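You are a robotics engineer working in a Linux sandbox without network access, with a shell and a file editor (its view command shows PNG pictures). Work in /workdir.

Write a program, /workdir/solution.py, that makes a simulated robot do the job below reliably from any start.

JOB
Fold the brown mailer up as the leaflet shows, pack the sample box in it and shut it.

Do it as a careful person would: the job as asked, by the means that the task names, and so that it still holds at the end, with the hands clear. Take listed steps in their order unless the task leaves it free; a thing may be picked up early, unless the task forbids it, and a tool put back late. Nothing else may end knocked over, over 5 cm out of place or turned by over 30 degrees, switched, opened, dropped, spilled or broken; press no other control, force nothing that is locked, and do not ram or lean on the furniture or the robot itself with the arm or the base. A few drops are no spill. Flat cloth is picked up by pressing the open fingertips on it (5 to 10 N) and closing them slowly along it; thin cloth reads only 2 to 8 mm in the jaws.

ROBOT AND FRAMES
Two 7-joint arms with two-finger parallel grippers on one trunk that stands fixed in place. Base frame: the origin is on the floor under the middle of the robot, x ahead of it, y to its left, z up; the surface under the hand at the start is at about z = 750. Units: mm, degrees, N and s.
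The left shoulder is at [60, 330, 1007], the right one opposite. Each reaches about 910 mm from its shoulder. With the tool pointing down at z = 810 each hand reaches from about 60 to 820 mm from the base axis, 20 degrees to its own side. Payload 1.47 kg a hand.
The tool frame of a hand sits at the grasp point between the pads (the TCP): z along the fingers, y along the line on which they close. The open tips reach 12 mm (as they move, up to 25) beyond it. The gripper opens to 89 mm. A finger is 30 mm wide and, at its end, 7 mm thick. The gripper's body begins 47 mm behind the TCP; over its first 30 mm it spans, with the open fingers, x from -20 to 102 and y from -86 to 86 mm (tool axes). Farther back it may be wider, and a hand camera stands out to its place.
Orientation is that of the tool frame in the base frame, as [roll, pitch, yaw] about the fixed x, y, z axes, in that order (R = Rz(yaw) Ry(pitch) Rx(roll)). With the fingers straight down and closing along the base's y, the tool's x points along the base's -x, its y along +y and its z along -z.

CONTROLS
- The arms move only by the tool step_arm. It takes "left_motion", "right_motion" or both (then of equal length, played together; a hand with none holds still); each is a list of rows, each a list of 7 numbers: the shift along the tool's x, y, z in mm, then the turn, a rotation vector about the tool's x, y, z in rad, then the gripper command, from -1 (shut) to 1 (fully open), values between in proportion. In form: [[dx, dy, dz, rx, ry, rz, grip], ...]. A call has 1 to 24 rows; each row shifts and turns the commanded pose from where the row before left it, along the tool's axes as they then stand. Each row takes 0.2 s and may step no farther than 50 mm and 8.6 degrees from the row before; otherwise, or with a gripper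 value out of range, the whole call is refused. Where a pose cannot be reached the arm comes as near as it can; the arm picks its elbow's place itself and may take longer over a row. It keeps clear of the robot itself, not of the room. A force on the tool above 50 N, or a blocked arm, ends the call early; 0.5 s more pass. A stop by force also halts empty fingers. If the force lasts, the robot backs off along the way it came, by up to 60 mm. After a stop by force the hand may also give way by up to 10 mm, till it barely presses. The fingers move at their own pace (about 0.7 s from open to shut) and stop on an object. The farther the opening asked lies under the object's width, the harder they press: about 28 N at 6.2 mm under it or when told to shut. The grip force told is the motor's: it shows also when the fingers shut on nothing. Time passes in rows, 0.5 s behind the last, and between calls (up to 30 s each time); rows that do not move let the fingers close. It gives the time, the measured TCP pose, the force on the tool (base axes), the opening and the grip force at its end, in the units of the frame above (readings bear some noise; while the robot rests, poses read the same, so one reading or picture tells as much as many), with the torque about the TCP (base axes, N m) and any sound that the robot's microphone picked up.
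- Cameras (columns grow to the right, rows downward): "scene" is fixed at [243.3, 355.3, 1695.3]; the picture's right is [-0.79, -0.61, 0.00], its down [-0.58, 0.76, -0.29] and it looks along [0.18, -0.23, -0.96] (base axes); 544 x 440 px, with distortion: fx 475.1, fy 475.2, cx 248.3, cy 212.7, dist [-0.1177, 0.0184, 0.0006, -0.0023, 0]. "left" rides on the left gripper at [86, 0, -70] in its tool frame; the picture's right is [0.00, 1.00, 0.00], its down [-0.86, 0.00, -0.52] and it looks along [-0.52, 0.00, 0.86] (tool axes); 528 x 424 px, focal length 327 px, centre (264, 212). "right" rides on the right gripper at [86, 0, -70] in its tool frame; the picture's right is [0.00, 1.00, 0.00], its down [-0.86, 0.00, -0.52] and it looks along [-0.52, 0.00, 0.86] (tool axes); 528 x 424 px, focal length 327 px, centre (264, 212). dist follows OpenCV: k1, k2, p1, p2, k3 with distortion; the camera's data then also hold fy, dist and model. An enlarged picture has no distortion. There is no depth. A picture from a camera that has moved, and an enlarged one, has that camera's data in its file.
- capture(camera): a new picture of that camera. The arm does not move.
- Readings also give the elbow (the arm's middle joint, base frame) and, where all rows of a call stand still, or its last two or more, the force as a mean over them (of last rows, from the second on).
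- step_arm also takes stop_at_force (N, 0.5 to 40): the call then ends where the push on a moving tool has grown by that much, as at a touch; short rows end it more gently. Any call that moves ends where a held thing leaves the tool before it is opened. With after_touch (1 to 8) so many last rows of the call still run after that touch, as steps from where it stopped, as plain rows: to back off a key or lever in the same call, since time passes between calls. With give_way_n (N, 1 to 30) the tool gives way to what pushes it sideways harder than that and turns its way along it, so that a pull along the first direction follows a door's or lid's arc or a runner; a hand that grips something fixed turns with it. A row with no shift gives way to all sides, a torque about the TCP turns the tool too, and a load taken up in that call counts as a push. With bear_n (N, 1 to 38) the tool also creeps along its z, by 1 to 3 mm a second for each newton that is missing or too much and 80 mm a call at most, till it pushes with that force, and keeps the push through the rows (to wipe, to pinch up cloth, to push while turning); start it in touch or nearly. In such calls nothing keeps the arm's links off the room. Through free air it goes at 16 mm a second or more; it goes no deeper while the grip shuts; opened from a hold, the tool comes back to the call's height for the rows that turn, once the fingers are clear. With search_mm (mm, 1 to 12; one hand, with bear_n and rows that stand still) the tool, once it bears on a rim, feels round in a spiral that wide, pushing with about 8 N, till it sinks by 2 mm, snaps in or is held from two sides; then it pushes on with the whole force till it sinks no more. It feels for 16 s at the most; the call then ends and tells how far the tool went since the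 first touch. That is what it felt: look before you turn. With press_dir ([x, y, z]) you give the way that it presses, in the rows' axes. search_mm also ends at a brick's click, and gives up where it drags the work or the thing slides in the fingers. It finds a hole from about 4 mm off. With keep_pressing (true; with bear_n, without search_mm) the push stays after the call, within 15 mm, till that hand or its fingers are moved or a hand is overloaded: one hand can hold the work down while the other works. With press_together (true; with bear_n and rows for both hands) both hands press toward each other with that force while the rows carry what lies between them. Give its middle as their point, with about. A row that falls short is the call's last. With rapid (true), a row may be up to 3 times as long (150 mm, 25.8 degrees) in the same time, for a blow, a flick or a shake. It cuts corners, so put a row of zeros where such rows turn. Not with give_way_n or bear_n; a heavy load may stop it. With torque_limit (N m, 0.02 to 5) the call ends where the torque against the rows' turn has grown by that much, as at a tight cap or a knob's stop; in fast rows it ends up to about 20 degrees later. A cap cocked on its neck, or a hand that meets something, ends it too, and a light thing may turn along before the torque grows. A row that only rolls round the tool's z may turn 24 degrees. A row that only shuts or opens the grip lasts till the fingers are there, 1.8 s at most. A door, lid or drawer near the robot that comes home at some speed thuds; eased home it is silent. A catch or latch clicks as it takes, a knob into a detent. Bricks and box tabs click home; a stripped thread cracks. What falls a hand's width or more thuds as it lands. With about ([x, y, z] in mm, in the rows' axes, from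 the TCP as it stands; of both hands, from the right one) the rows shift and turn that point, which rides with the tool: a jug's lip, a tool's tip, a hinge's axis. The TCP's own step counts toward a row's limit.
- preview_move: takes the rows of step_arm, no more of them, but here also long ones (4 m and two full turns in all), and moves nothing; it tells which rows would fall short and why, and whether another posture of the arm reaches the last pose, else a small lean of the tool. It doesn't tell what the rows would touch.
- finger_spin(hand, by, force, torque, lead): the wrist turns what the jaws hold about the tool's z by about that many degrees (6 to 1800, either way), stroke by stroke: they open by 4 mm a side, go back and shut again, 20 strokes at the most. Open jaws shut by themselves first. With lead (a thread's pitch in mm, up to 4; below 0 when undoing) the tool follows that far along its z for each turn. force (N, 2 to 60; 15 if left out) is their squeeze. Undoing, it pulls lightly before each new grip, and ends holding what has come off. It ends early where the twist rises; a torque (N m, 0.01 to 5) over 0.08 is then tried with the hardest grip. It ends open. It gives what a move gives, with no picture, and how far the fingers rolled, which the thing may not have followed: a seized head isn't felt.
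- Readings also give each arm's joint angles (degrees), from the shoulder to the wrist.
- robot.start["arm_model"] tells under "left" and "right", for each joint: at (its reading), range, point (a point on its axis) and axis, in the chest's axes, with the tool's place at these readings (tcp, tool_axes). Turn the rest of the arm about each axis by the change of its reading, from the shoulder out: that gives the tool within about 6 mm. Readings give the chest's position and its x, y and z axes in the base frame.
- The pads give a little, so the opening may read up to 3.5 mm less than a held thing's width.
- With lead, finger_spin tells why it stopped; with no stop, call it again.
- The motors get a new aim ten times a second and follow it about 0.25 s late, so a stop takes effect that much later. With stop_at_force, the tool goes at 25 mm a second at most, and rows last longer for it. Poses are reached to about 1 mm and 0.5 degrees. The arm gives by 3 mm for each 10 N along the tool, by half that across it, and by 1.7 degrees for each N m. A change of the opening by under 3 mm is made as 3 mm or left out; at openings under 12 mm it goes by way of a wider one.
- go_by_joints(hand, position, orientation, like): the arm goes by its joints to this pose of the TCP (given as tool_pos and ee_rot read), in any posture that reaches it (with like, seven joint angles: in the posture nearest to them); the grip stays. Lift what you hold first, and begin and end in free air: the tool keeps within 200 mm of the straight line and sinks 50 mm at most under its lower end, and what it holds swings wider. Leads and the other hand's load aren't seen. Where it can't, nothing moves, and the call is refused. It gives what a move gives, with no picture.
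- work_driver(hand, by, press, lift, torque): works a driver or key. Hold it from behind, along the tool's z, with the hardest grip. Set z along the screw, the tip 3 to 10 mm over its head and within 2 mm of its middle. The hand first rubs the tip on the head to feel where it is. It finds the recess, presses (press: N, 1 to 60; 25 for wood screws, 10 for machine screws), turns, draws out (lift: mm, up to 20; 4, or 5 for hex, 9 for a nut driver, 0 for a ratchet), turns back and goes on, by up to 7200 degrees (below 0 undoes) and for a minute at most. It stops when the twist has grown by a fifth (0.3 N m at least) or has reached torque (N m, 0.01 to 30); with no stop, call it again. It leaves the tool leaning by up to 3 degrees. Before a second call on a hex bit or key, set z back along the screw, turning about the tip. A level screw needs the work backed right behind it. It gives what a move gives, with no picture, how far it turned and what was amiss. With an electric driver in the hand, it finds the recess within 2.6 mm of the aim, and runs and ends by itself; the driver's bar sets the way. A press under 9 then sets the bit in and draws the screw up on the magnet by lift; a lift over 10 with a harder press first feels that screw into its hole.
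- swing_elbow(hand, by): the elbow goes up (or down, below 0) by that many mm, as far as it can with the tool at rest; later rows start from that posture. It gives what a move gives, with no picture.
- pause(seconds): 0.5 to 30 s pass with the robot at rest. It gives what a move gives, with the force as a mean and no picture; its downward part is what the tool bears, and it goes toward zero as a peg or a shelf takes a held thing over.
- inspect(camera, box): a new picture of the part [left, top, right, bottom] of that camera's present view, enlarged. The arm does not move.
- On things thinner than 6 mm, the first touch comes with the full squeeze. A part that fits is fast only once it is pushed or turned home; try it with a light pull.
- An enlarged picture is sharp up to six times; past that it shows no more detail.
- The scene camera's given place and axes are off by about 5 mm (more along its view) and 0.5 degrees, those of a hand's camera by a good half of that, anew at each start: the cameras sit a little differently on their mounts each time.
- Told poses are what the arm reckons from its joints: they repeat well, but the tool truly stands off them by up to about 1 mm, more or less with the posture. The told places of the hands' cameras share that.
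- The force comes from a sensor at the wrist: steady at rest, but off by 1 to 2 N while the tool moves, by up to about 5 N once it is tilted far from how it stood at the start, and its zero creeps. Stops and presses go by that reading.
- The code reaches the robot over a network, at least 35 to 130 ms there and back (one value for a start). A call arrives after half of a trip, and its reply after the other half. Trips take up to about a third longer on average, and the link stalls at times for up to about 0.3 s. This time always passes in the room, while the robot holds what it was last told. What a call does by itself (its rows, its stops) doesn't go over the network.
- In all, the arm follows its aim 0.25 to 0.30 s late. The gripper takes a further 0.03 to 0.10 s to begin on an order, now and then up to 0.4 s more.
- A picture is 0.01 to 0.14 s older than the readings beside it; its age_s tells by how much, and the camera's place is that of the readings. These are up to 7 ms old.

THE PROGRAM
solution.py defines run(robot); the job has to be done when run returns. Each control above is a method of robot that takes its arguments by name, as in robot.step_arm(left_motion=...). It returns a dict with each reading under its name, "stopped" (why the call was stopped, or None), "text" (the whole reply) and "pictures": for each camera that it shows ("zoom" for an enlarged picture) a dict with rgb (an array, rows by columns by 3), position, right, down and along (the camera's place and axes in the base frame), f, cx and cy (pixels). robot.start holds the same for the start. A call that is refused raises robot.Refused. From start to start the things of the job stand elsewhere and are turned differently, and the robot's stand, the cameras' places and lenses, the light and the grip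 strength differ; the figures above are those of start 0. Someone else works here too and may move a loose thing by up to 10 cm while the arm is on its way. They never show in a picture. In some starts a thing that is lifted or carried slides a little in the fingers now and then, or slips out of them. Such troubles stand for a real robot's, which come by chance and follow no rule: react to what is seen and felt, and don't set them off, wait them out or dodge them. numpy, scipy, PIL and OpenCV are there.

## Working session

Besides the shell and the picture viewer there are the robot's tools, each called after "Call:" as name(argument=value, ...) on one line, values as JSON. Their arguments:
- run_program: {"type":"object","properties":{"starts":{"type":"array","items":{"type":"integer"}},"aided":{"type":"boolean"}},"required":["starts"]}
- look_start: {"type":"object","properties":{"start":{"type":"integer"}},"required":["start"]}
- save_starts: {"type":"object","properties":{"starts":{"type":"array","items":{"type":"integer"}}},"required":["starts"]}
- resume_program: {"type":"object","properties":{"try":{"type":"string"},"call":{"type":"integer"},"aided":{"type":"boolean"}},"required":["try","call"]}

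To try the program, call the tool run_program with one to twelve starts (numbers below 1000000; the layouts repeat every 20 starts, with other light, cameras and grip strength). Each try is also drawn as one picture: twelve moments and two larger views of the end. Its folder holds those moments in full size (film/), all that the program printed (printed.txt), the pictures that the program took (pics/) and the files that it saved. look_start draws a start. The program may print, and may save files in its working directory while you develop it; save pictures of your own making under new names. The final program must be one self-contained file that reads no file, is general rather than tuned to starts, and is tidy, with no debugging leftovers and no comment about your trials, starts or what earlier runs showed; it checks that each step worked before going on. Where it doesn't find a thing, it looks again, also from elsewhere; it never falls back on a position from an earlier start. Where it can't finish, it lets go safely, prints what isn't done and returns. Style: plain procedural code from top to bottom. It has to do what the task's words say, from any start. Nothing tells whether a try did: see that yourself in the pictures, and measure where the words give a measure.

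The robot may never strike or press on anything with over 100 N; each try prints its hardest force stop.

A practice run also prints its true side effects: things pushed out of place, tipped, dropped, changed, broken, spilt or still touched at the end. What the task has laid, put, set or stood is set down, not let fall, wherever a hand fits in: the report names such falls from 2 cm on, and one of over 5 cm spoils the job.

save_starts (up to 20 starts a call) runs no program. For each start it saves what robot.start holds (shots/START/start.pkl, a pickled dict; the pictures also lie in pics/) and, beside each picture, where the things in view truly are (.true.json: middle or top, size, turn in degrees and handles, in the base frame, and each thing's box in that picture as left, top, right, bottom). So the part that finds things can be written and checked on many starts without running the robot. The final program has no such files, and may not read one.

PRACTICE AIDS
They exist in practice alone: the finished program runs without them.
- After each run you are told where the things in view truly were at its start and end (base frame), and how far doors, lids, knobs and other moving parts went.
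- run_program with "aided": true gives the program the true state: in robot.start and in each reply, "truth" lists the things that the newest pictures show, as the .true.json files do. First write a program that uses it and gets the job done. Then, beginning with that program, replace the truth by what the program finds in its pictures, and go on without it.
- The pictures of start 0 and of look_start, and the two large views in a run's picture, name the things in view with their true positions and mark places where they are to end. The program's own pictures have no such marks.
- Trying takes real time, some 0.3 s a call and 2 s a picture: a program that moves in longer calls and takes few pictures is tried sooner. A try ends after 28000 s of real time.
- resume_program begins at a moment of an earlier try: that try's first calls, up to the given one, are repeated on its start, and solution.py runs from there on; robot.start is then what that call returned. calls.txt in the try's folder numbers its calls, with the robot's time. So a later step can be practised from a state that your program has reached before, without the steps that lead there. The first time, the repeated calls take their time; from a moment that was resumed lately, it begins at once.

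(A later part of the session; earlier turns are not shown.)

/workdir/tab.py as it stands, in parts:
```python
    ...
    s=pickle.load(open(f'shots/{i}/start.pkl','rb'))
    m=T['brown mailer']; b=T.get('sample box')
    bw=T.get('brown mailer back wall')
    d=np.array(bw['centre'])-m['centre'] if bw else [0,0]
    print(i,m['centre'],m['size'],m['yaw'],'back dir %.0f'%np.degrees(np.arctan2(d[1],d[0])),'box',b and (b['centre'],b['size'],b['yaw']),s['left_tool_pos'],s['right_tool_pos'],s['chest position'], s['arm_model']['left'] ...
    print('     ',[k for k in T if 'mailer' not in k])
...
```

View /workdir/pics/a.png

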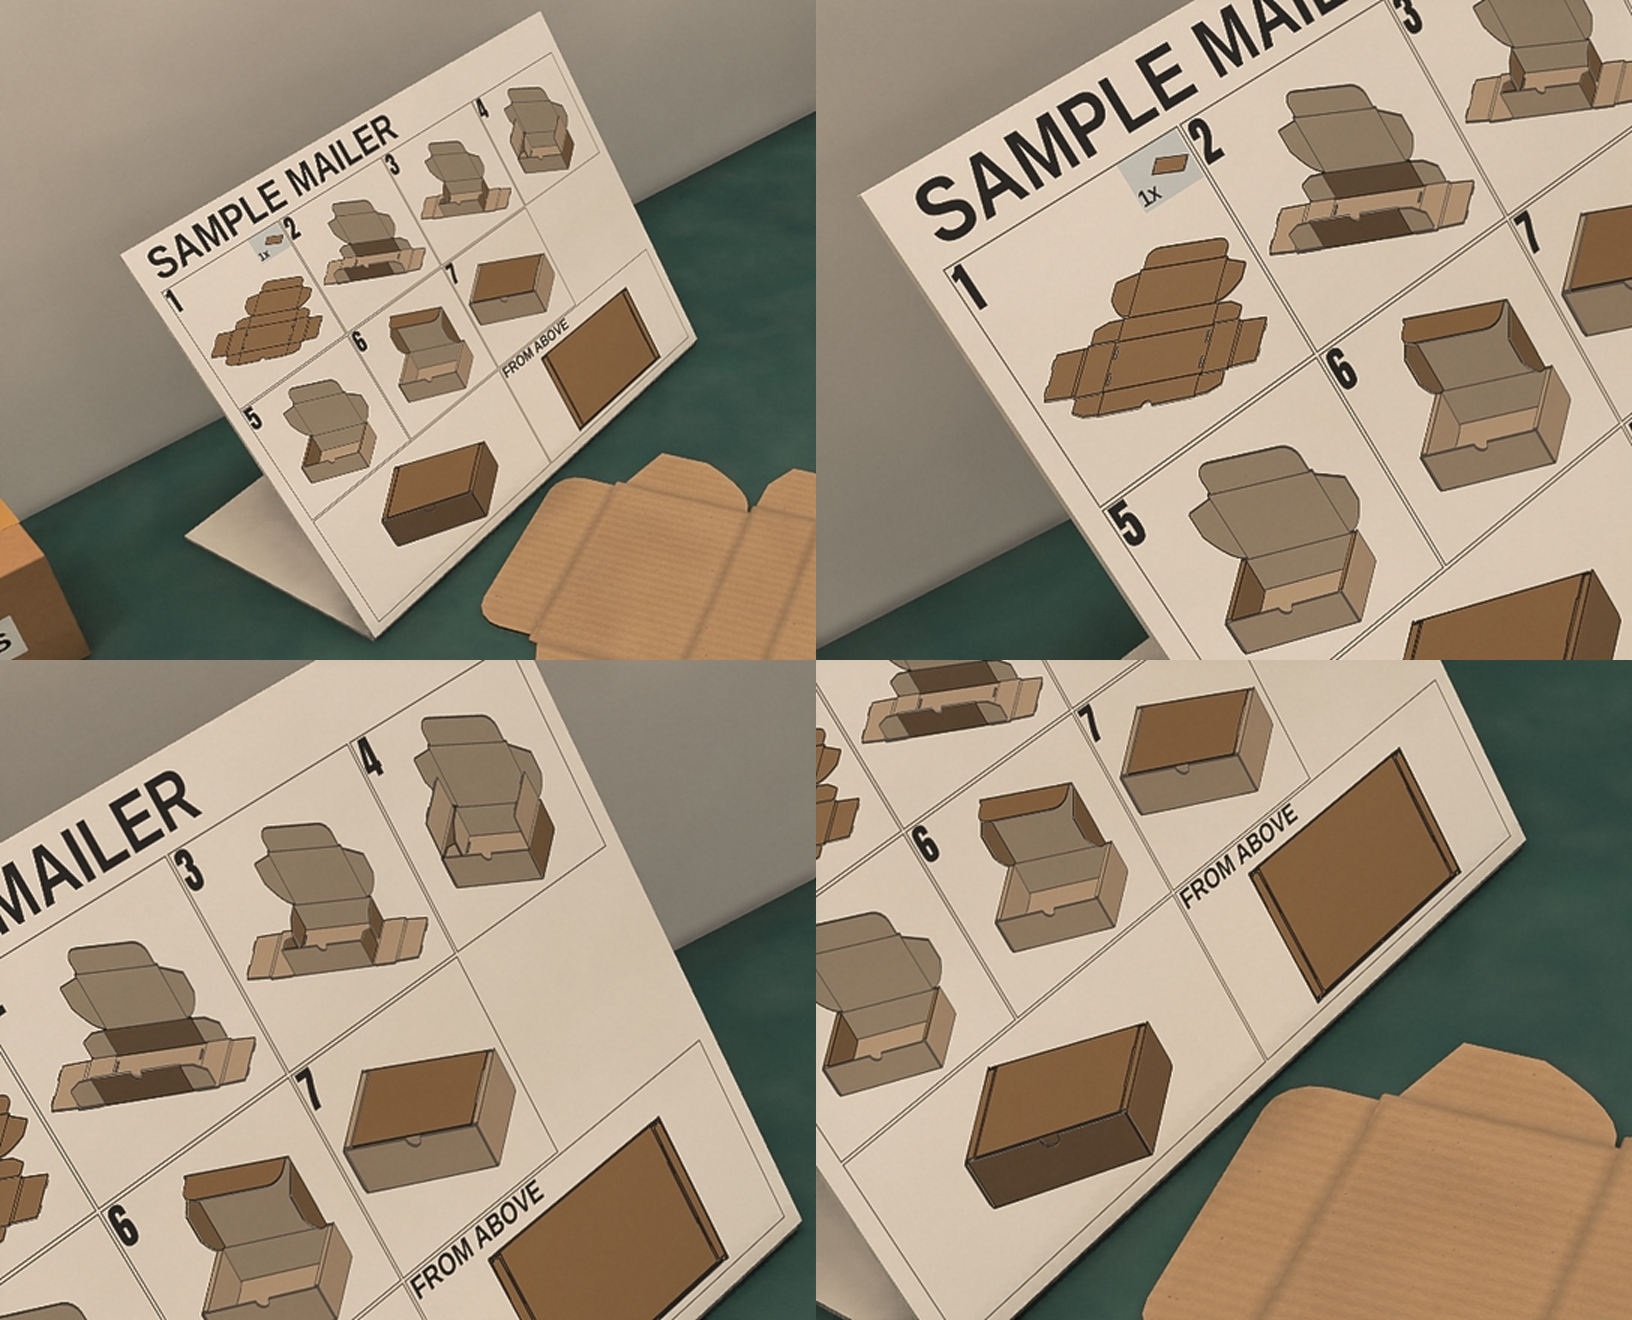

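View /workdir/pics/b.png

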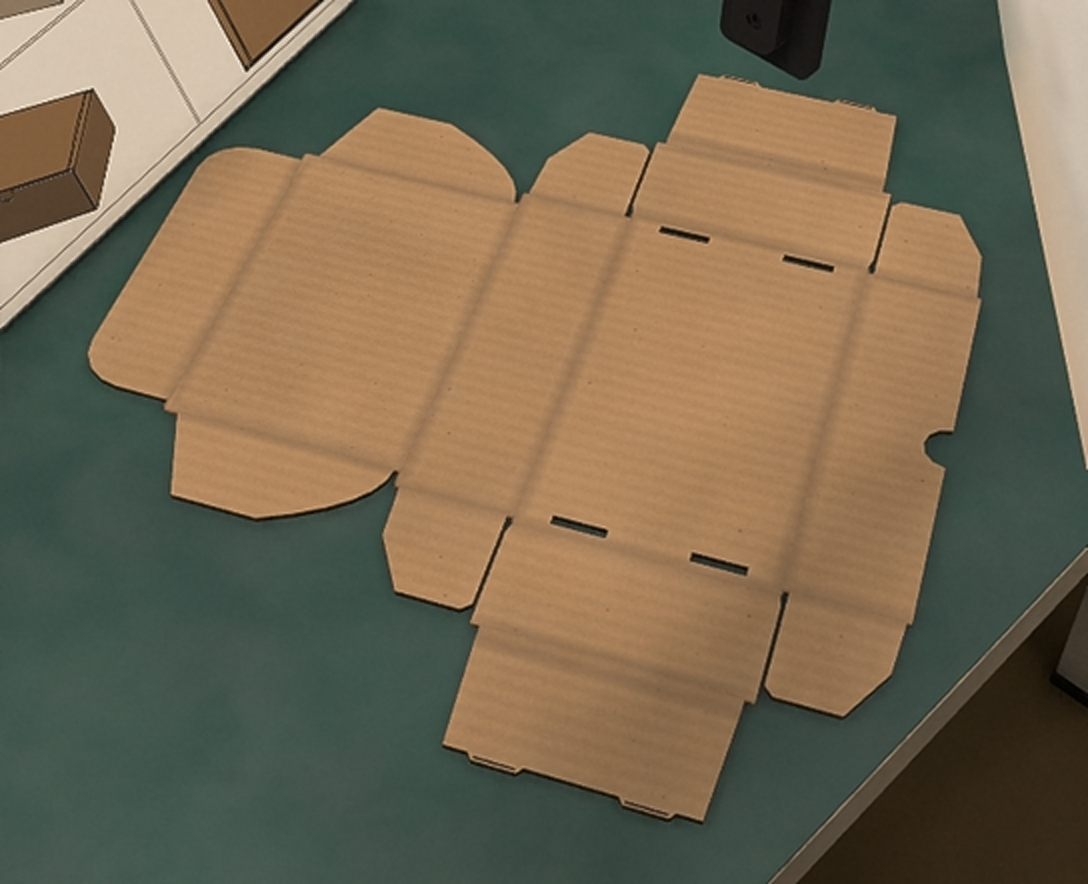

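```bash
mkdir -p /workdir/dev; cd /workdir
cat > dev/lib.py <<'E'
import numpy as np, cv2, time, pickle
from scipy.spatial.transform import Rotation as Rot, Slerp
np.set_printoptions(precision=1,suppress=True,linewidth=200)
A=lambda *a: np.array(a,float)
def unit(v): v=np.asarray(v,float); return v/np.linalg.norm(v)
def Rz(a): return Rot.from_euler('z',a,degrees=True).as_matrix()
def Ry(a): return Rot.from_euler('y',a,degrees=True).as_matrix()
def Rx(a): return Rot.from_euler('x',a,degrees=True).as_matrix()
def axes(z,x):
    z=unit(z); x=np.asarray(x,float); x=unit(x-z*(x@z)); return np.column_stack([x,np.cross(z,x),z])
DOWN=axes([0,0,-1],[-1,0,0])
class S: pass
S.cmd={}; S.grip={}; S.truth={}
def meas(h,r=None):
    r=r or S.last
    return np.array(r[h+'_tool_pos'],float), Rot.from_euler('xyz',r[h+'_ee_rot'],degrees=True).as_matrix()
def note(r):
    if 'left_tool_pos' in r: S.last=r
    for t in r.get('truth') or []: S.truth[t['name'].replace('brown mailer ','')]=t
    S.fresh=[t['name'].replace('brown mailer ','') for t in r.get('truth') or []]
    return r
def init(robot):
    S.robot=robot; note(robot.start)
    if 'left_tool_pos' not in robot.start: note(robot.pause(seconds=0.5))
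    for h in ('left','right'):
        S.cmd[h]=meas(h); S.grip[h]=float(np.clip(S.last[h+'_width']/44.35-1,-1,1))
        if S.last[h+'_gripper_force']>5: S.grip[h]=-1.
def G(w): return float(np.clip(w/44.35-1,-1,1))
def interp(a,b,n):
    w=Rot.from_matrix(a[1].T@b[1]).as_rotvec()
    return [(a[0]+(b[0]-a[0])*k/n, a[1]@Rot.from_rotvec(w*k/n).as_matrix()) for k in range(1,n+1)]
def nsteps(a,b,mm,deg):
    return max(1,int(np.ceil(np.linalg.norm(b[0]-a[0])/mm-1e-6)),int(np.ceil(np.degrees(Rot.from_matrix(a[1].T@b[1]).magnitude())/deg-1e-6)))
def rows_of(cur,path,g):
    out=[]
    for p,R in path:
        out.append([*(cur[1].T@(p-cur[0])),*Rot.from_matrix(cur[1].T@R).as_rotvec(),g]); cur=(p,R)
    return [[float(x) for x in r] for r in out]
def move(left=None,right=None,gl=None,gr=None,mm=40,deg=8,hold=0,**kw):
    """left/right: pose (p,R) or list of poses (equal length if both)"""
    W={h:([w] if isinstance(w,tuple) else list(w)) for h,w in (('left',left),('right',right)) if w is not None}
    if gl is not None: S.grip['left']=G(gl); W.setdefault('left',None)
    if gr is not None: S.grip['right']=G(gr); W.setdefault('right',None)
    n=max([len(w) for w in W.values() if w]+[1])
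    for h in W:
        W[h]=W[h] or [S.cmd[h]]
        W[h]=W[h]+[W[h][-1]]*(n-len(W[h]))
    P={h:[] for h in W}; cur={h:S.cmd[h] for h in W}
    for k in range(n):
        m=max(nsteps(cur[h],W[h][k],mm,deg) for h in W)
        for h in W: P[h]+=interp(cur[h],W[h][k],m); cur[h]=W[h][k]
    for h in W: P[h]+=[P[h][-1]]*hold
    N=len(next(iter(P.values())))
    for i in range(0,N,24):
        args={h+'_motion':rows_of(S.cmd[h],P[h][i:i+24],S.grip[h]) for h in W}
        r=note(S.robot.step_arm(**args,**kw))
        for h in W: S.cmd[h]=P[h][i:i+24][-1]
        if r['stopped'] or 'bear_n' in kw or 'give_way_n' in kw:
            for h in W: S.cmd[h]=meas(h)
        if r['stopped']:
            print('   stopped:',r['stopped']); break
    return r
def snap(cam): return note(S.robot.capture(camera=cam))['pictures'][cam]
def zoom(cam,box): return note(S.robot.inspect(camera=cam,box=[int(b) for b in box]))['pictures']['zoom']
def mframe():
    t=S.truth['brown mailer']; return A(*t['centre'][:2],750), Rz(t['yaw']+90)
def project(pic,P):
    d=np.atleast_2d(P)-pic['position']; x=d@pic['right']/(d@pic['along']); y=d@pic['down']/(d@pic['along'])
    if pic.get('dist') is not None:
        k1,k2,p1,p2,k3=pic['dist']; r2=x*x+y*y; s=1+k1*r2+k2*r2*r2+k3*r2**3
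        x,y=x*s+2*p1*x*y+p2*(r2+2*x*x), y*s+p1*(r2+2*y*y)+2*p2*x*y
    return np.column_stack([pic['cx']+pic['f']*x,pic['cy']+pic.get('fy',pic['f'])*y])
def zoom_at(cam,pic,P,half):
    c=project(pic,P)[0]; h,w=pic['rgb'].shape[:2]
    c=np.clip(c,[half,half*.8],[w-half,h-half*.8])
    return zoom(cam,[c[0]-half,c[1]-half*.8,c[0]+half,c[1]+half*.8])
E
cat > solution.py <<'E'
import sys; sys.path.insert(0,'/workdir/dev')
from lib import *
def run(robot):
    init(robot); O,M=mframe()
    t=time.time()
    Rl=DOWN@Ry(31.04)
    print(Rl@A(-.5157,0,.8568))
    cam=O+M@A(80,0,520)
    r=move(left=(cam-Rl@A(86,0,-70),Rl),right=(A(350,-300,1000),DOWN))
    print(time.time()-t, r['text'], list(r['pictures']))
    print(S.cmd['left'][0])
    p=snap('left')
    for u in (-40,80,200):
        for v in (-130,0,130):
            zoom_at('left',p,O+M@A(u,v,3),66)
    print(time.time()-t)
    # look at the right gripper from the side with the left camera
    Rl=axes([0,-1,-.6],[-1,0,0])
    move(left=(A(400,200,1000),DOWN))
    for w in (0,30,89):
        Rl=axes([0,-.857,-.516],[0,-.516,.857])
        r=move(left=(A(400,150,1000),axes([0,-.857,-.516],[0,.516,-.857])@Rz(0)) if False else (A(400,150,1000),DOWN),right=(A(400,-150,900),DOWN),gr=w,hold=4)
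        print(r['text'])
        s=snap('scene')
        zoom_at('scene',s,A(400,-150,960),50)
E
```

```text
(no output)
```

Call:
run_program(starts=[1], aided=true)

```text
start 1: the program ran to its end; ended at 14 s after 21 calls; force stops 0; side effects: none; picture: runs/003_start1/film.png
truly, at the start (base frame, mm): brown mailer middle [370.0, 182.0, 751.0], turned -87.0 degrees; sample box middle [372.0, -116.0, 763.0], turned 73.0 degrees; brown mailer inside top [374.0, 183.0, 753.0], turned -87.0 degrees; brown mailer right inner wall middle [380.0, -2.0, 751.0], turned to 0.0 degrees (shut 90.0, open 0.0); brown mailer right wall top middle [378.0, 28.0, 751.0], turned to 0.0 degrees (shut 90.0, open 0.0); brown mailer right back ear middle [458.0, 67.0, 751.0], turned to 0.0 degrees (shut 90.0, open 0.0); brown mailer right outer wall middle [377.0, 58.0, 751.0], turned to -0.0 degrees (shut 90.0, open 0.0); brown mailer right lid wing middle [541.0, 85.0, 751.0], turned to 0.0 degrees (shut 90.0, open 0.0); brown mailer right front ear middle [295.0, 59.0, 751.0], turned to -0.0 degrees (shut 90.0, open 0.0); brown mailer back wall middle [453.0, 187.0, 751.0], turned to -0.0 degrees (shut 90.0, open 0.0); brown mailer left outer wall middle [364.0, 307.0, 751.0], turned to -0.0 degrees (shut 90.0, open 0.0); brown mailer lid middle [534.0, 191.0, 751.0], turned to -0.0 degrees (shut 90.0, open 0.0); brown mailer left wall top middle [362.0, 337.0, 751.0], turned to 0.0 degrees (shut 90.0, open 0.0); brown mailer left back ear middle [446.0, 306.0, 751.0], turned to 0.0 degrees (shut 90.0, open 0.0); brown mailer left inner wall middle [361.0, 366.0, 751.0], turned to 0.0 degrees (shut 90.0, open 0.0); brown mailer left front ear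 middle [282.0, 298.0, 751.0], turned to -0.0 degrees (shut 90.0, open 0.0)
truly, at the end (base frame, mm): brown mailer middle [370.0, 182.0, 751.0], turned -87.0 degrees; sample box middle [372.0, -116.0, 763.0], turned 73.0 degrees; brown mailer inside top [374.0, 183.0, 753.0], turned -87.0 degrees; brown mailer right inner wall middle [380.0, -2.0, 751.0], turned to 0.0 degrees (shut 90.0, open 0.0); brown mailer right wall top middle [378.0, 28.0, 751.0], turned to 0.0 degrees (shut 90.0, open 0.0); brown mailer right outer wall middle [377.0, 58.0, 751.0], turned to -0.0 degrees (shut 90.0, open 0.0); brown mailer back wall middle [453.0, 187.0, 751.0], turned to -0.0 degrees (shut 90.0, open 0.0); brown mailer right back ear middle [458.0, 67.0, 751.0], turned to 0.0 degrees (shut 90.0, open 0.0); brown mailer front wall middle [288.0, 178.0, 751.0], turned to 0.0 degrees (shut 90.0, open 0.0); brown mailer right front ear middle [295.0, 59.0, 751.0], turned to -0.0 degrees (shut 90.0, open 0.0); brown mailer lid middle [534.0, 191.0, 751.0], turned to -0.0 degrees (shut 90.0, open 0.0); brown mailer right lid wing middle [541.0, 85.0, 751.0], turned to 0.0 degrees (shut 90.0, open 0.0); brown mailer left outer wall middle [364.0, 307.0, 751.0], turned to -0.0 degrees (shut 90.0, open 0.0); brown mailer left back ear middle [446.0, 306.0, 751.0], turned to 0.0 degrees (shut 90.0, open 0.0); brown mailer left front ear middle [282.0, 298.0, 751.0], turned to -0.0 degrees (shut 90.0, open 0.0); brown mailer left wall top middle [362.0, 337.0, 751.0], turned to 0.0 degrees (shut 90.0, open 0.0)
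truly, parts that move: brown mailer right inner wall turns from 90 (shut) to 0 (open) degrees: 0 at the start, 0 to 0 on the way, 0 at the end; brown mailer right wall top turns from 90 (shut) to 0 (open) degrees: 0 at the start, 0 to 0 on the way, 0 at the end; brown mailer right back ear turns from 90 (shut) to 0 (open) degrees: 0 at the start, 0 to 0 on the way, 0 at the end; brown mailer right outer wall turns from 90 (shut) to 0 (open) degrees: -0 at the start, -0 to -0 on the way, -0 at the end; brown mailer right lid wing turns from 90 (shut) to 0 (open) degrees: 0 at the start, 0 to 0 on the way, 0 at the end; brown mailer right front ear turns from 90 (shut) to 0 (open) degrees: -0 at the start, -0 to -0 on the way, -0 at the end; brown mailer back wall turns from 90 (shut) to 0 (open) degrees: -0 at the start, -0 to -0 on the way, -0 at the end; brown mailer left outer wall turns from 90 (shut) to 0 (open) degrees: -0 at the start, -0 to -0 on the way, -0 at the end
5]
left_ft_torque: [0.01, -0.07, 0.01]
left_width: 88.8
left_gripper_force: 0.1
left_joint angles: [24.7, -17.7, 2.8, 129.5, 1.0, 68.0, -153.1]
left_elbow: [23.0, 343.9, 1302.1]
right_tool_pos: [400.0, -150.0, 899.8]
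right_ee_rot: [180.0, 0.0, 179.9]
right_wrist_force: [-0.1, 0.1, 0.0]
right_mean force: [0.36, 0.55, -0.1]
right_ft_torque: [-0.01, -0.02, 0.01]
right_width: 0.0
right_gripper_force: 19.2
right_joint angles: [26.6, -11.1, 1.3, 140.6, 0.3, 50.5, -152.3]
right_elbow: [54.9, -331.0, 1305.2]
left joints allow a turn about the tool's z of: [20.0, -360.0]
right joints allow a turn about the tool's z of: [360.0, -20.0]
chest position: [-0.1, 0.0, 1007.0]
chest axes: [[1.0, 0.0, 0.0], [0.0, 1.0, 0.0], [0.0, 0.0, 1.0]]
time_s: 11.0
left_tool_pos: [399.8, 149.8, 999.9]
left_ee_rot: [-179.8, 0.1, 179.9]
left_wrist_force: [-0.1, 0.1, 0.2]
left_mean force: [-0.03, 0.01, 0.08]
left_ft_torque: [-0.02, -0.01, 0.01]
left_width: 88.8
left_gripper_force: 0.1
left_joint angles: [24.7, -17.7, 2.8, 129.5, 1.0, 68.0, -153.1]
left_elbow: [23.0, 343.9, 1302.1]
right_tool_pos: [400.1, -150.0, 899.9]
right_ee_rot: [180.0, 0.0, 179.9]
right_wrist_force: [0.0, 0.0, 0.2]
right_mean force: [0.0, 0.21, 0.07]
right_ft_torque: [0.0, -0.01, 0.01]
right_width: 30.1
right_gripper_force: 0.1
right_joint angles: [26.6, -11.1, 1.3, 140.6, 0.3, 50.5, -152.3]
right_elbow: [54.9, -331.0, 1305.2]
left joints allow a turn about the tool's z of: [20.0, -360.0]
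right joints allow a turn about the tool's z of: [360.0, -20.0]
chest position: [-0.1, 0.0, 1007.0]
chest axes: [[1.0, 0.0, 0.0], [0.0, 1.0, 0.0], [0.0, 0.0, 1.0]]
time_s: 13.4
left_tool_pos: [399.8, 149.8, 999.9]
left_ee_rot: [-179.8, 0.1, 179.9]
left_wrist_force: [-0.1, 0.2, 0.2]
left_mean force: [-0.05, 0.02, 0.1]
left_ft_torque: [-0.03, -0.01, 0.01]
left_width: 88.8
left_gripper_force: 0.0
left_joint angles: [24.7, -17.7, 2.8, 129.5, 1.0, 68.0, -153.1]
left_elbow: [23.0, 343.9, 1302.1]
right_tool_pos: [400.1, -150.0, 899.9]
right_ee_rot: [180.0, 0.0, 179.9]
right_wrist_force: [0.0, 0.3, 0.1]
right_mean force: [-0.01, 0.23, 0.15]
right_ft_torque: [-0.04, 0.0, 0.01]
right_width: 88.8
right_gripper_force: 0.1
right_joint angles: [26.6, -11.1, 1.3, 140.6, 0.3, 50.5, -152.3]
right_elbow: [54.9, -331.0, 1305.2]
left joints allow a turn about the tool's z of: [20.0, -360.0]
right joints allow a turn about the tool's z of: [360.0, -20.0]
chest position: [-0.1, 0.0, 1007.0]
chest axes: [[1.0, 0.0, 0.0], [0.0, 1.0, 0.0], [0.0, 0.0, 1.0]]
```

```bash
cd /workdir; head -32 runs/003_start1/printed.txt; ls runs/003_start1/pics | grep png | tr '\n' ' '; cat runs/003_start1/pics/00[23]*.json
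```

```text
[ 0.  0. -1.]
0.8642103672027588 time_s: 2.8
left_tool_pos: [487.6, 187.5, 1163.6]
left_ee_rot: [-180.0, -30.9, -180.0]
left_wrist_force: [0.9, 1.0, -0.9]
left_ft_torque: [-0.09, 0.12, 0.05]
left_width: 88.8
left_gripper_force: 0.0
left_joint angles: [13.4, 42.4, -0.9, 20.7, 12.7, 146.6, -158.7]
left_elbow: [290.0, 275.9, 1188.0]
right_tool_pos: [350.3, -299.6, 1000.1]
right_ee_rot: [179.9, 0.1, 180.0]
right_wrist_force: [0.2, 0.9, 0.0]
right_ft_torque: [-0.11, 0.02, 0.0]
right_width: 88.8
right_gripper_force: 0.0
right_joint angles: [17.5, -37.7, -9.3, 144.0, -5.8, 73.3, -168.2]
right_elbow: [-69.1, -380.1, 1270.1]
left joints allow a turn about the tool's z of: [0.0, 0.0]
right joints allow a turn about the tool's z of: [360.0, -80.0]
chest position: [0.1, 0.3, 1007.0]
chest axes: [[1.0, 0.0, -0.0002], [0.0, 1.0, -0.0003], [0.0002, 0.0003, 1.0]] []
[ 487.5  186.2 1165.7]
3.844660758972168
time_s: 8.7
left_tool_pos: [399.8, 149.8, 999.9]
left_ee_rot: [-179.8, 0.1, 179.9]
left_wrist_force: [-0.5, 0.0, 0.0]
left_mean force: [-0.02, -0.05, 0.05]
left_ft_torque: [0.01, -0.07, 0.01]
left_width: 88.8
left_gripper_force: 0.1
000_left.png 000_right.png 000_scene.png 002_left.png 003_zoom.png 004_zoom.png 005_zoom.png 006_zoom.png 007_zoom.png 008_zoom.png 009_zoom.png 010_zoom.png 011_zoom.png 015_scene.png 016_zoom.png 018_scene.png 019_zoom.png 021_scene.png 022_zoom.png {"position": [448.2, 187.4, 1270.5], "right": [0.0004, 1.0, -0.0017], "down": [1.0, -0.0004, 0.0065], "along": [0.0065, -0.0017, -1.0], "f": 326.6, "cx": 264.0, "cy": 212.0, "age_s": 0.032}{"position": [448.5, 187.3, 1270.1], "right": [0.0008, 1.0, -0.0015], "down": [1.0, -0.0008, 0.005], "along": [0.005, -0.0015, -1.0], "f": 1306.4, "cx": 612.0, "cy": 504.0, "age_s": 0.038}
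```

```bash
cd /workdir; cat > dev/view.py <<'E'
import sys; sys.path.insert(0,'/workdir/dev')
from lib import *
import json,glob
def load(path):
    d={k:(np.array(v) if isinstance(v,list) else v) for k,v in json.load(open(path[:-4]+'.json')).items()}
    d['rgb']=cv2.imread(path)[:,:,::-1].copy(); return d
def rect(pic,O,M,ur,vr,z,s):
    u,v=np.meshgrid(np.arange(ur[1],ur[0],-1/s),np.arange(vr[1],vr[0],-1/s),indexing='ij')
    P=O+np.stack([u,v,0*u+z],-1).reshape(-1,3)@M.T
    q=project(pic,P).reshape(*u.shape,2).astype(np.float32)-0.5
    h,w=pic['rgb'].shape[:2]
    ok=(q[...,0]>0)&(q[...,0]<w-1)&(q[...,1]>0)&(q[...,1]<h-1)
    return cv2.remap(pic['rgb'],q[...,0],q[...,1],cv2.INTER_LINEAR),ok
def montage(paths,out,cols=3,scale=1.0,size=None):
    ims=[cv2.imread(p) for p in paths]
    size=size or (int(544*scale),int(440*scale))
    ims=[cv2.resize(i,size,interpolation=cv2.INTER_AREA if size[0]<i.shape[1] else cv2.INTER_CUBIC) for i in ims]
    for i,p in zip(ims,paths): cv2.putText(i,p.split('/')[-1][:-4],(4,16),0,.55,(0,255,255),1,cv2.LINE_AA)
    while len(ims)%cols: ims.append(np.zeros_like(ims[0]))
    cv2.imwrite(out,np.vstack([np.hstack(ims[r:r+cols]) for r in range(0,len(ims),cols)]))
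E
python3 - <<'E'
import sys; sys.path.insert(0,'/workdir/dev')
from view import *
O=A(370,182,750); M=Rz(3.0)
s=3.5; ur=(-130,290); vr=(-230,230)
out=None
for k in range(2,12):
    pic=load(glob.glob(f'runs/003_start1/pics/{k:03d}_*.png')[0])
    im,ok=rect(pic,O,M,ur,vr,2.8,s)
    if out is None: out=im
    out[ok]=im[ok]
cv2.imwrite('pics/blank.png',out[:,:,::-1])
o=out.copy()
for u in range(-120,290,20):
    y=int((ur[1]-u)*s); cv2.line(o,(0,y),(14,y),(255,255,0),1); cv2.putText(o,str(u),(16,y+4),0,.45,(255,255,0),1)
for v in range(-220,230,20):
    x=int((vr[1]-v)*s); cv2.line(o,(x,0),(x,14),(255,255,0),1); cv2.putText(o,str(v),(x-12,28),0,.45,(255,255,0),1)
cv2.imwrite('pics/a.png',o[:,:,::-1])
montage([f'runs/003_start1/pics/0{k}_zoom.png' for k in (16,19,22)],'pics/b.png')
E
```

```text
(no output)
```

View /workdir/pics/a.png

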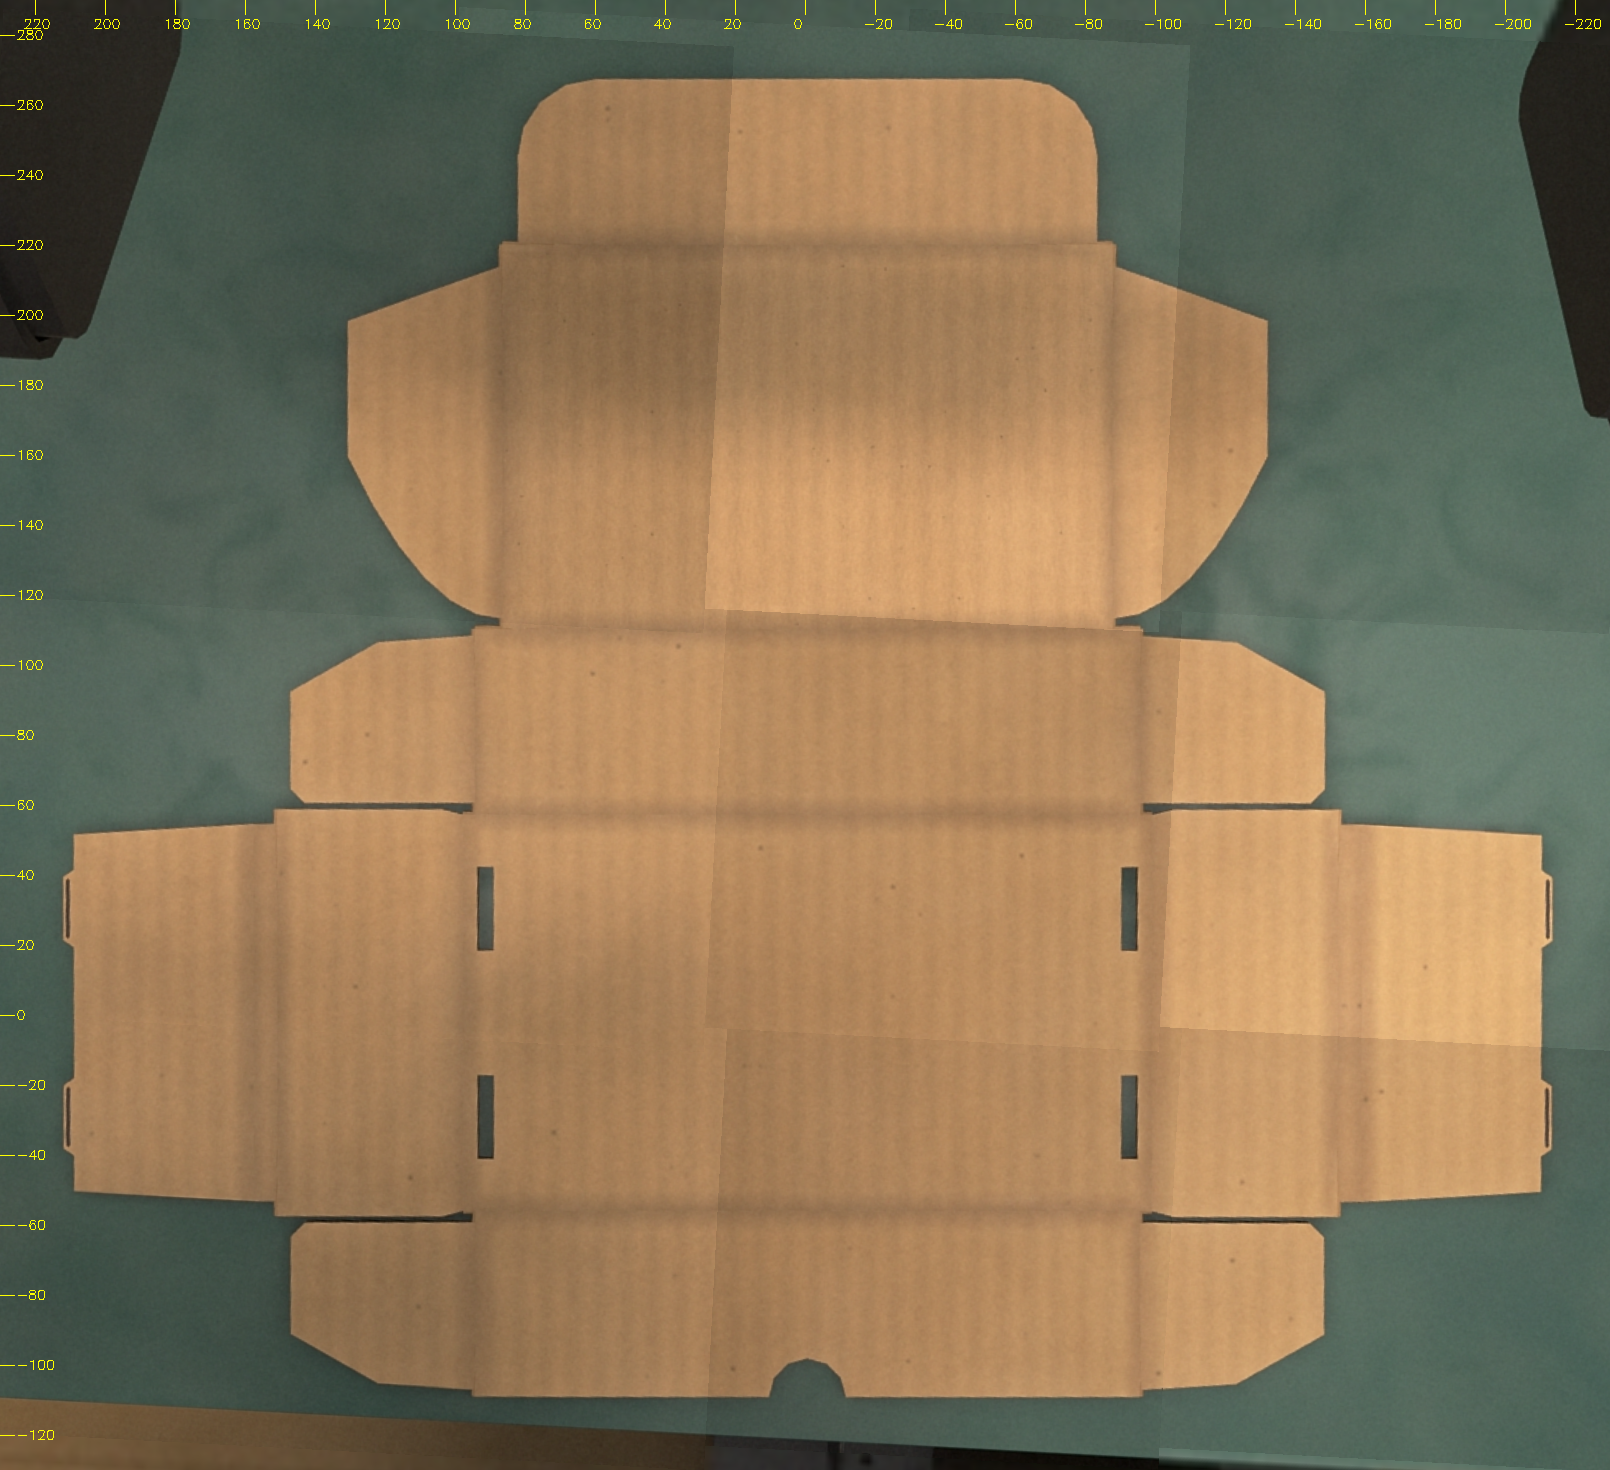

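View /workdir/pics/b.png

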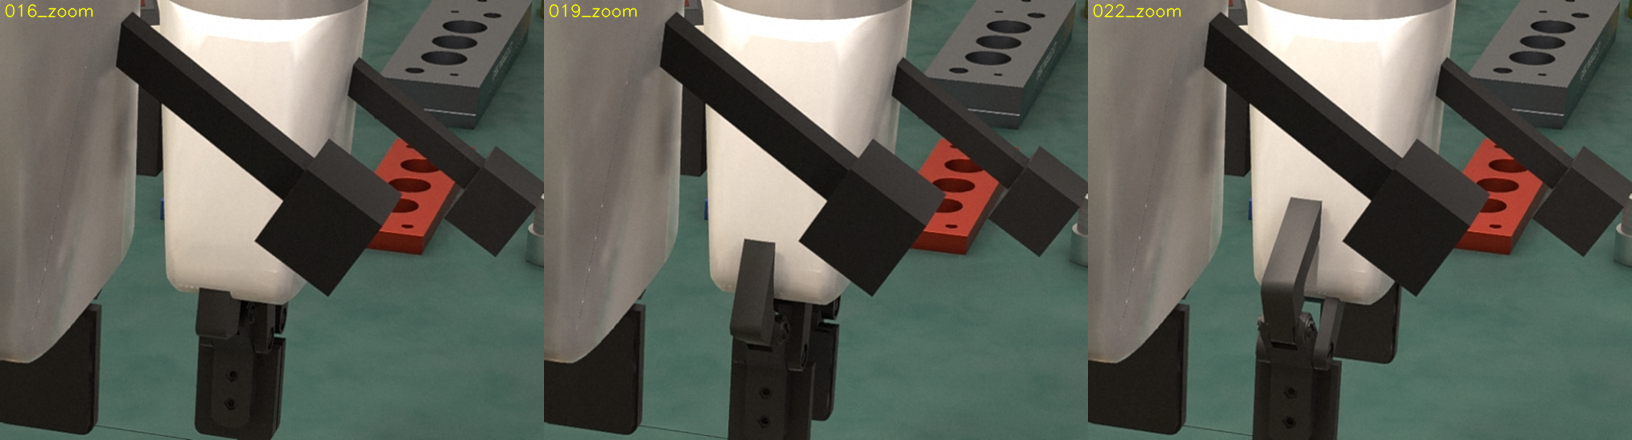

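```bash
cd /workdir
cat >> dev/lib.py <<'E'
import builtins
def log(*a):
    with open('log.txt','a') as f: builtins.print(*a,file=f)
print=log
def tip(w): return 12+np.sqrt(55**2-(w/2-8.9)**2)-42.04
def joints(h,p,R,like=None):
    kw={'like':like} if like is not None else {}
    r=note(S.robot.go_by_joints(hand=h,position=[float(x) for x in p],orientation=[float(x) for x in Rot.from_matrix(R).as_euler('xyz',degrees=True)],**kw))
    S.cmd[h]=(np.array(p),R); return r
E
cat > solution.py <<'E'
import sys; sys.path.insert(0,'/workdir/dev')
from lib import *
def run(robot):
    init(robot)
    Rl=Rz(-90)@DOWN@Ry(31.04)
    cam=A(400,-40,1230)
    Rr=axes([0,1,0],[0,0,-1])
    move(left=(cam-Rl@A(86,0,-70),Rl),right=(A(400,-150,950),Rx(45)@Rz(-90)@DOWN if False else axes([0,1,-1],[0,-1,-1])))
    r=move(right=(A(400,0,900),Rr)); print(r['text'])
    for w in (0,30,89):
        r=move(gr=w,hold=4)
        s=snap('left'); zoom_at('left',s,A(400,-50,900),110)
        pickle.dump(meas('right'),open(f'pose{w}.pkl','wb'))
    r=move(right=(A(400,0,900),Rr@Rz(-90)),gr=0,hold=4); print(r['text'])
    s=snap('left'); zoom_at('left',s,A(400,-70,900),130)
    pickle.dump(meas('right'),open(f'poseb.pkl','wb'))
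E
```

```text
(no output)
```

Call:
run_program(starts=[1])

```text
start 1: the program ran to its end; ended at 13 s after 14 calls; force stops 0; side effects: none; picture: runs/004_start1/film.png
truly, at the start (base frame, mm): brown mailer middle [370.0, 182.0, 751.0], turned -87.0 degrees; sample box middle [372.0, -116.0, 763.0], turned 73.0 degrees; brown mailer inside top [374.0, 183.0, 753.0], turned -87.0 degrees; brown mailer right inner wall middle [380.0, -2.0, 751.0], turned to 0.0 degrees (shut 90.0, open 0.0); brown mailer right wall top middle [378.0, 28.0, 751.0], turned to 0.0 degrees (shut 90.0, open 0.0); brown mailer right back ear middle [458.0, 67.0, 751.0], turned to 0.0 degrees (shut 90.0, open 0.0); brown mailer right outer wall middle [377.0, 58.0, 751.0], turned to -0.0 degrees (shut 90.0, open 0.0); brown mailer right lid wing middle [541.0, 85.0, 751.0], turned to 0.0 degrees (shut 90.0, open 0.0); brown mailer right front ear middle [295.0, 59.0, 751.0], turned to -0.0 degrees (shut 90.0, open 0.0); brown mailer back wall middle [453.0, 187.0, 751.0], turned to -0.0 degrees (shut 90.0, open 0.0); brown mailer left outer wall middle [364.0, 307.0, 751.0], turned to -0.0 degrees (shut 90.0, open 0.0); brown mailer lid middle [534.0, 191.0, 751.0], turned to -0.0 degrees (shut 90.0, open 0.0); brown mailer left wall top middle [362.0, 337.0, 751.0], turned to 0.0 degrees (shut 90.0, open 0.0); brown mailer left back ear middle [446.0, 306.0, 751.0], turned to 0.0 degrees (shut 90.0, open 0.0); brown mailer left inner wall middle [361.0, 366.0, 751.0], turned to 0.0 degrees (shut 90.0, open 0.0); brown mailer left front ear middle [282.0, 298.0, 751.0], turned to -0.0 degrees (shut 90.0, open 0.0)
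truly, at the end (base frame, mm): brown mailer middle [370.0, 182.0, 751.0], turned -87.0 degrees; sample box middle [372.0, -116.0, 763.0], turned 73.0 degrees; brown mailer inside top [374.0, 183.0, 753.0], turned -87.0 degrees; brown mailer right inner wall middle [380.0, -2.0, 751.0], turned to 0.0 degrees (shut 90.0, open 0.0); brown mailer right wall top middle [378.0, 28.0, 751.0], turned to 0.0 degrees (shut 90.0, open 0.0); brown mailer right outer wall middle [377.0, 58.0, 751.0], turned to -0.0 degrees (shut 90.0, open 0.0); brown mailer right back ear middle [458.0, 67.0, 751.0], turned to 0.0 degrees (shut 90.0, open 0.0); brown mailer right front ear middle [295.0, 59.0, 751.0], turned to -0.0 degrees (shut 90.0, open 0.0); brown mailer right lid wing middle [541.0, 85.0, 751.0], turned to 0.0 degrees (shut 90.0, open 0.0); brown mailer back wall middle [453.0, 187.0, 751.0], turned to -0.0 degrees (shut 90.0, open 0.0); brown mailer front wall middle [288.0, 178.0, 751.0], turned to 0.0 degrees (shut 90.0, open 0.0); brown mailer lid middle [534.0, 191.0, 751.0], turned to -0.0 degrees (shut 90.0, open 0.0); brown mailer tuck flap middle [612.0, 195.0, 751.0], turned to -0.0 degrees (shut 90.0, open 0.0); brown mailer left back ear middle [446.0, 306.0, 751.0], turned to 0.0 degrees (shut 90.0, open 0.0); brown mailer left lid wing middle [530.0, 297.0, 751.0], turned to 0.0 degrees (shut 90.0, open 0.0); brown mailer left outer wall middle [364.0, 307.0, 751.0], turned to -0.0 degrees (shut 90.0, open 0.0)
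truly, parts that move: brown mailer right inner wall turns from 90 (shut) to 0 (open) degrees: 0 at the start, 0 to 0 on the way, 0 at the end; brown mailer right wall top turns from 90 (shut) to 0 (open) degrees: 0 at the start, 0 to 0 on the way, 0 at the end; brown mailer right back ear turns from 90 (shut) to 0 (open) degrees: 0 at the start, 0 to 0 on the way, 0 at the end; brown mailer right outer wall turns from 90 (shut) to 0 (open) degrees: -0 at the start, -0 to -0 on the way, -0 at the end; brown mailer right lid wing turns from 90 (shut) to 0 (open) degrees: 0 at the start, 0 to 0 on the way, 0 at the end; brown mailer right front ear turns from 90 (shut) to 0 (open) degrees: -0 at the start, -0 to -0 on the way, -0 at the end; brown mailer back wall turns from 90 (shut) to 0 (open) degrees: -0 at the start, -0 to -0 on the way, -0 at the end; brown mailer left outer wall turns from 90 (shut) to 0 (open) degrees: -0 at the start, -0 to -0 on the way, -0 at the end
```

```bash
cd /workdir; d=$(ls -d runs/* | tail -1); grep -E "pos|rot|angles|stop|short" $d/log.txt; ls $d/pics | grep zoom.png; python3 - <<E
import sys; sys.path.insert(0,'/workdir/dev')
from view import *
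fs=sorted(glob.glob('$d/pics/*zoom.png'))
ims=[]
for f,n in zip(fs,(0,30,89,'b')):
    p,R=pickle.load(open(f'$d/pose{n}.pkl','rb'))
    M=np.column_stack([R[:,2],R[:,1],-R[:,0]]) if n!='b' else np.column_stack([R[:,2],R[:,0],R[:,1]])
    ur=(-150,35); vr=(-110,110); s=3.6
    o,ok=rect(load(f),p,M,ur,vr,0,s)
    o=(255*(o/255.)**.6).astype(np.uint8)
    for u in range(-140,35,10):
        y=int((ur[1]-u)*s); cv2.line(o,(0,y),(14,y),(255,0,0),1); cv2.putText(o,str(u),(16,y+4),0,.4,(255,0,0),1)
    for v in range(-100,110,10):
        x=int((vr[1]-v)*s); cv2.line(o,(x,0),(x,14),(255,0,0),1); cv2.putText(o,str(v),(x-12,28),0,.4,(255,0,0),1)
    ims.append(o)
cv2.imwrite('pics/a.png',np.vstack([np.hstack(ims[:2]),np.hstack(ims[2:])])[:,:,::-1])
E
```

```text
left_tool_pos: [392.4, 29.8, 1115.2]
left_ee_rot: [174.0, -22.0, 119.8]
left_joint angles: [175.5, -38.6, -91.9, 71.2, -41.7, 126.1, -170.0]
right_tool_pos: [424.4, -86.9, 939.9]
right_ee_rot: [169.9, 47.4, -118.3]
right_joint angles: [106.4, -115.6, -77.3, 148.1, -90.1, 70.1, -175.3]
right hand out of reach, approached as far as the arm can: row 2 (row 2: joint 2, 7 at its end (1 is at the shoulder); short by 8.0 mm and 3.0 degrees)
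chest position: [-0.2, 0.0, 1007.0]
left_tool_pos: [392.4, 29.8, 1115.2]
left_ee_rot: [174.0, -22.0, 119.8]
left_joint angles: [175.5, -38.6, -91.9, 71.2, -41.7, 126.1, -170.0]
right_tool_pos: [424.1, -86.1, 940.2]
right_ee_rot: [170.4, 47.3, -117.9]
right_joint angles: [106.6, -115.1, -77.1, 148.1, -90.2, 70.0, -175.1]
right hand out of reach, approached as far as the arm can: row 1 (row 1: joint 2, 7 at its end (1 is at the shoulder); short by 1.0 mm and 7.0 degrees)
chest position: [-0.1, 0.0, 1007.0]
006_zoom.png
009_zoom.png
012_zoom.png
016_zoom.png
```

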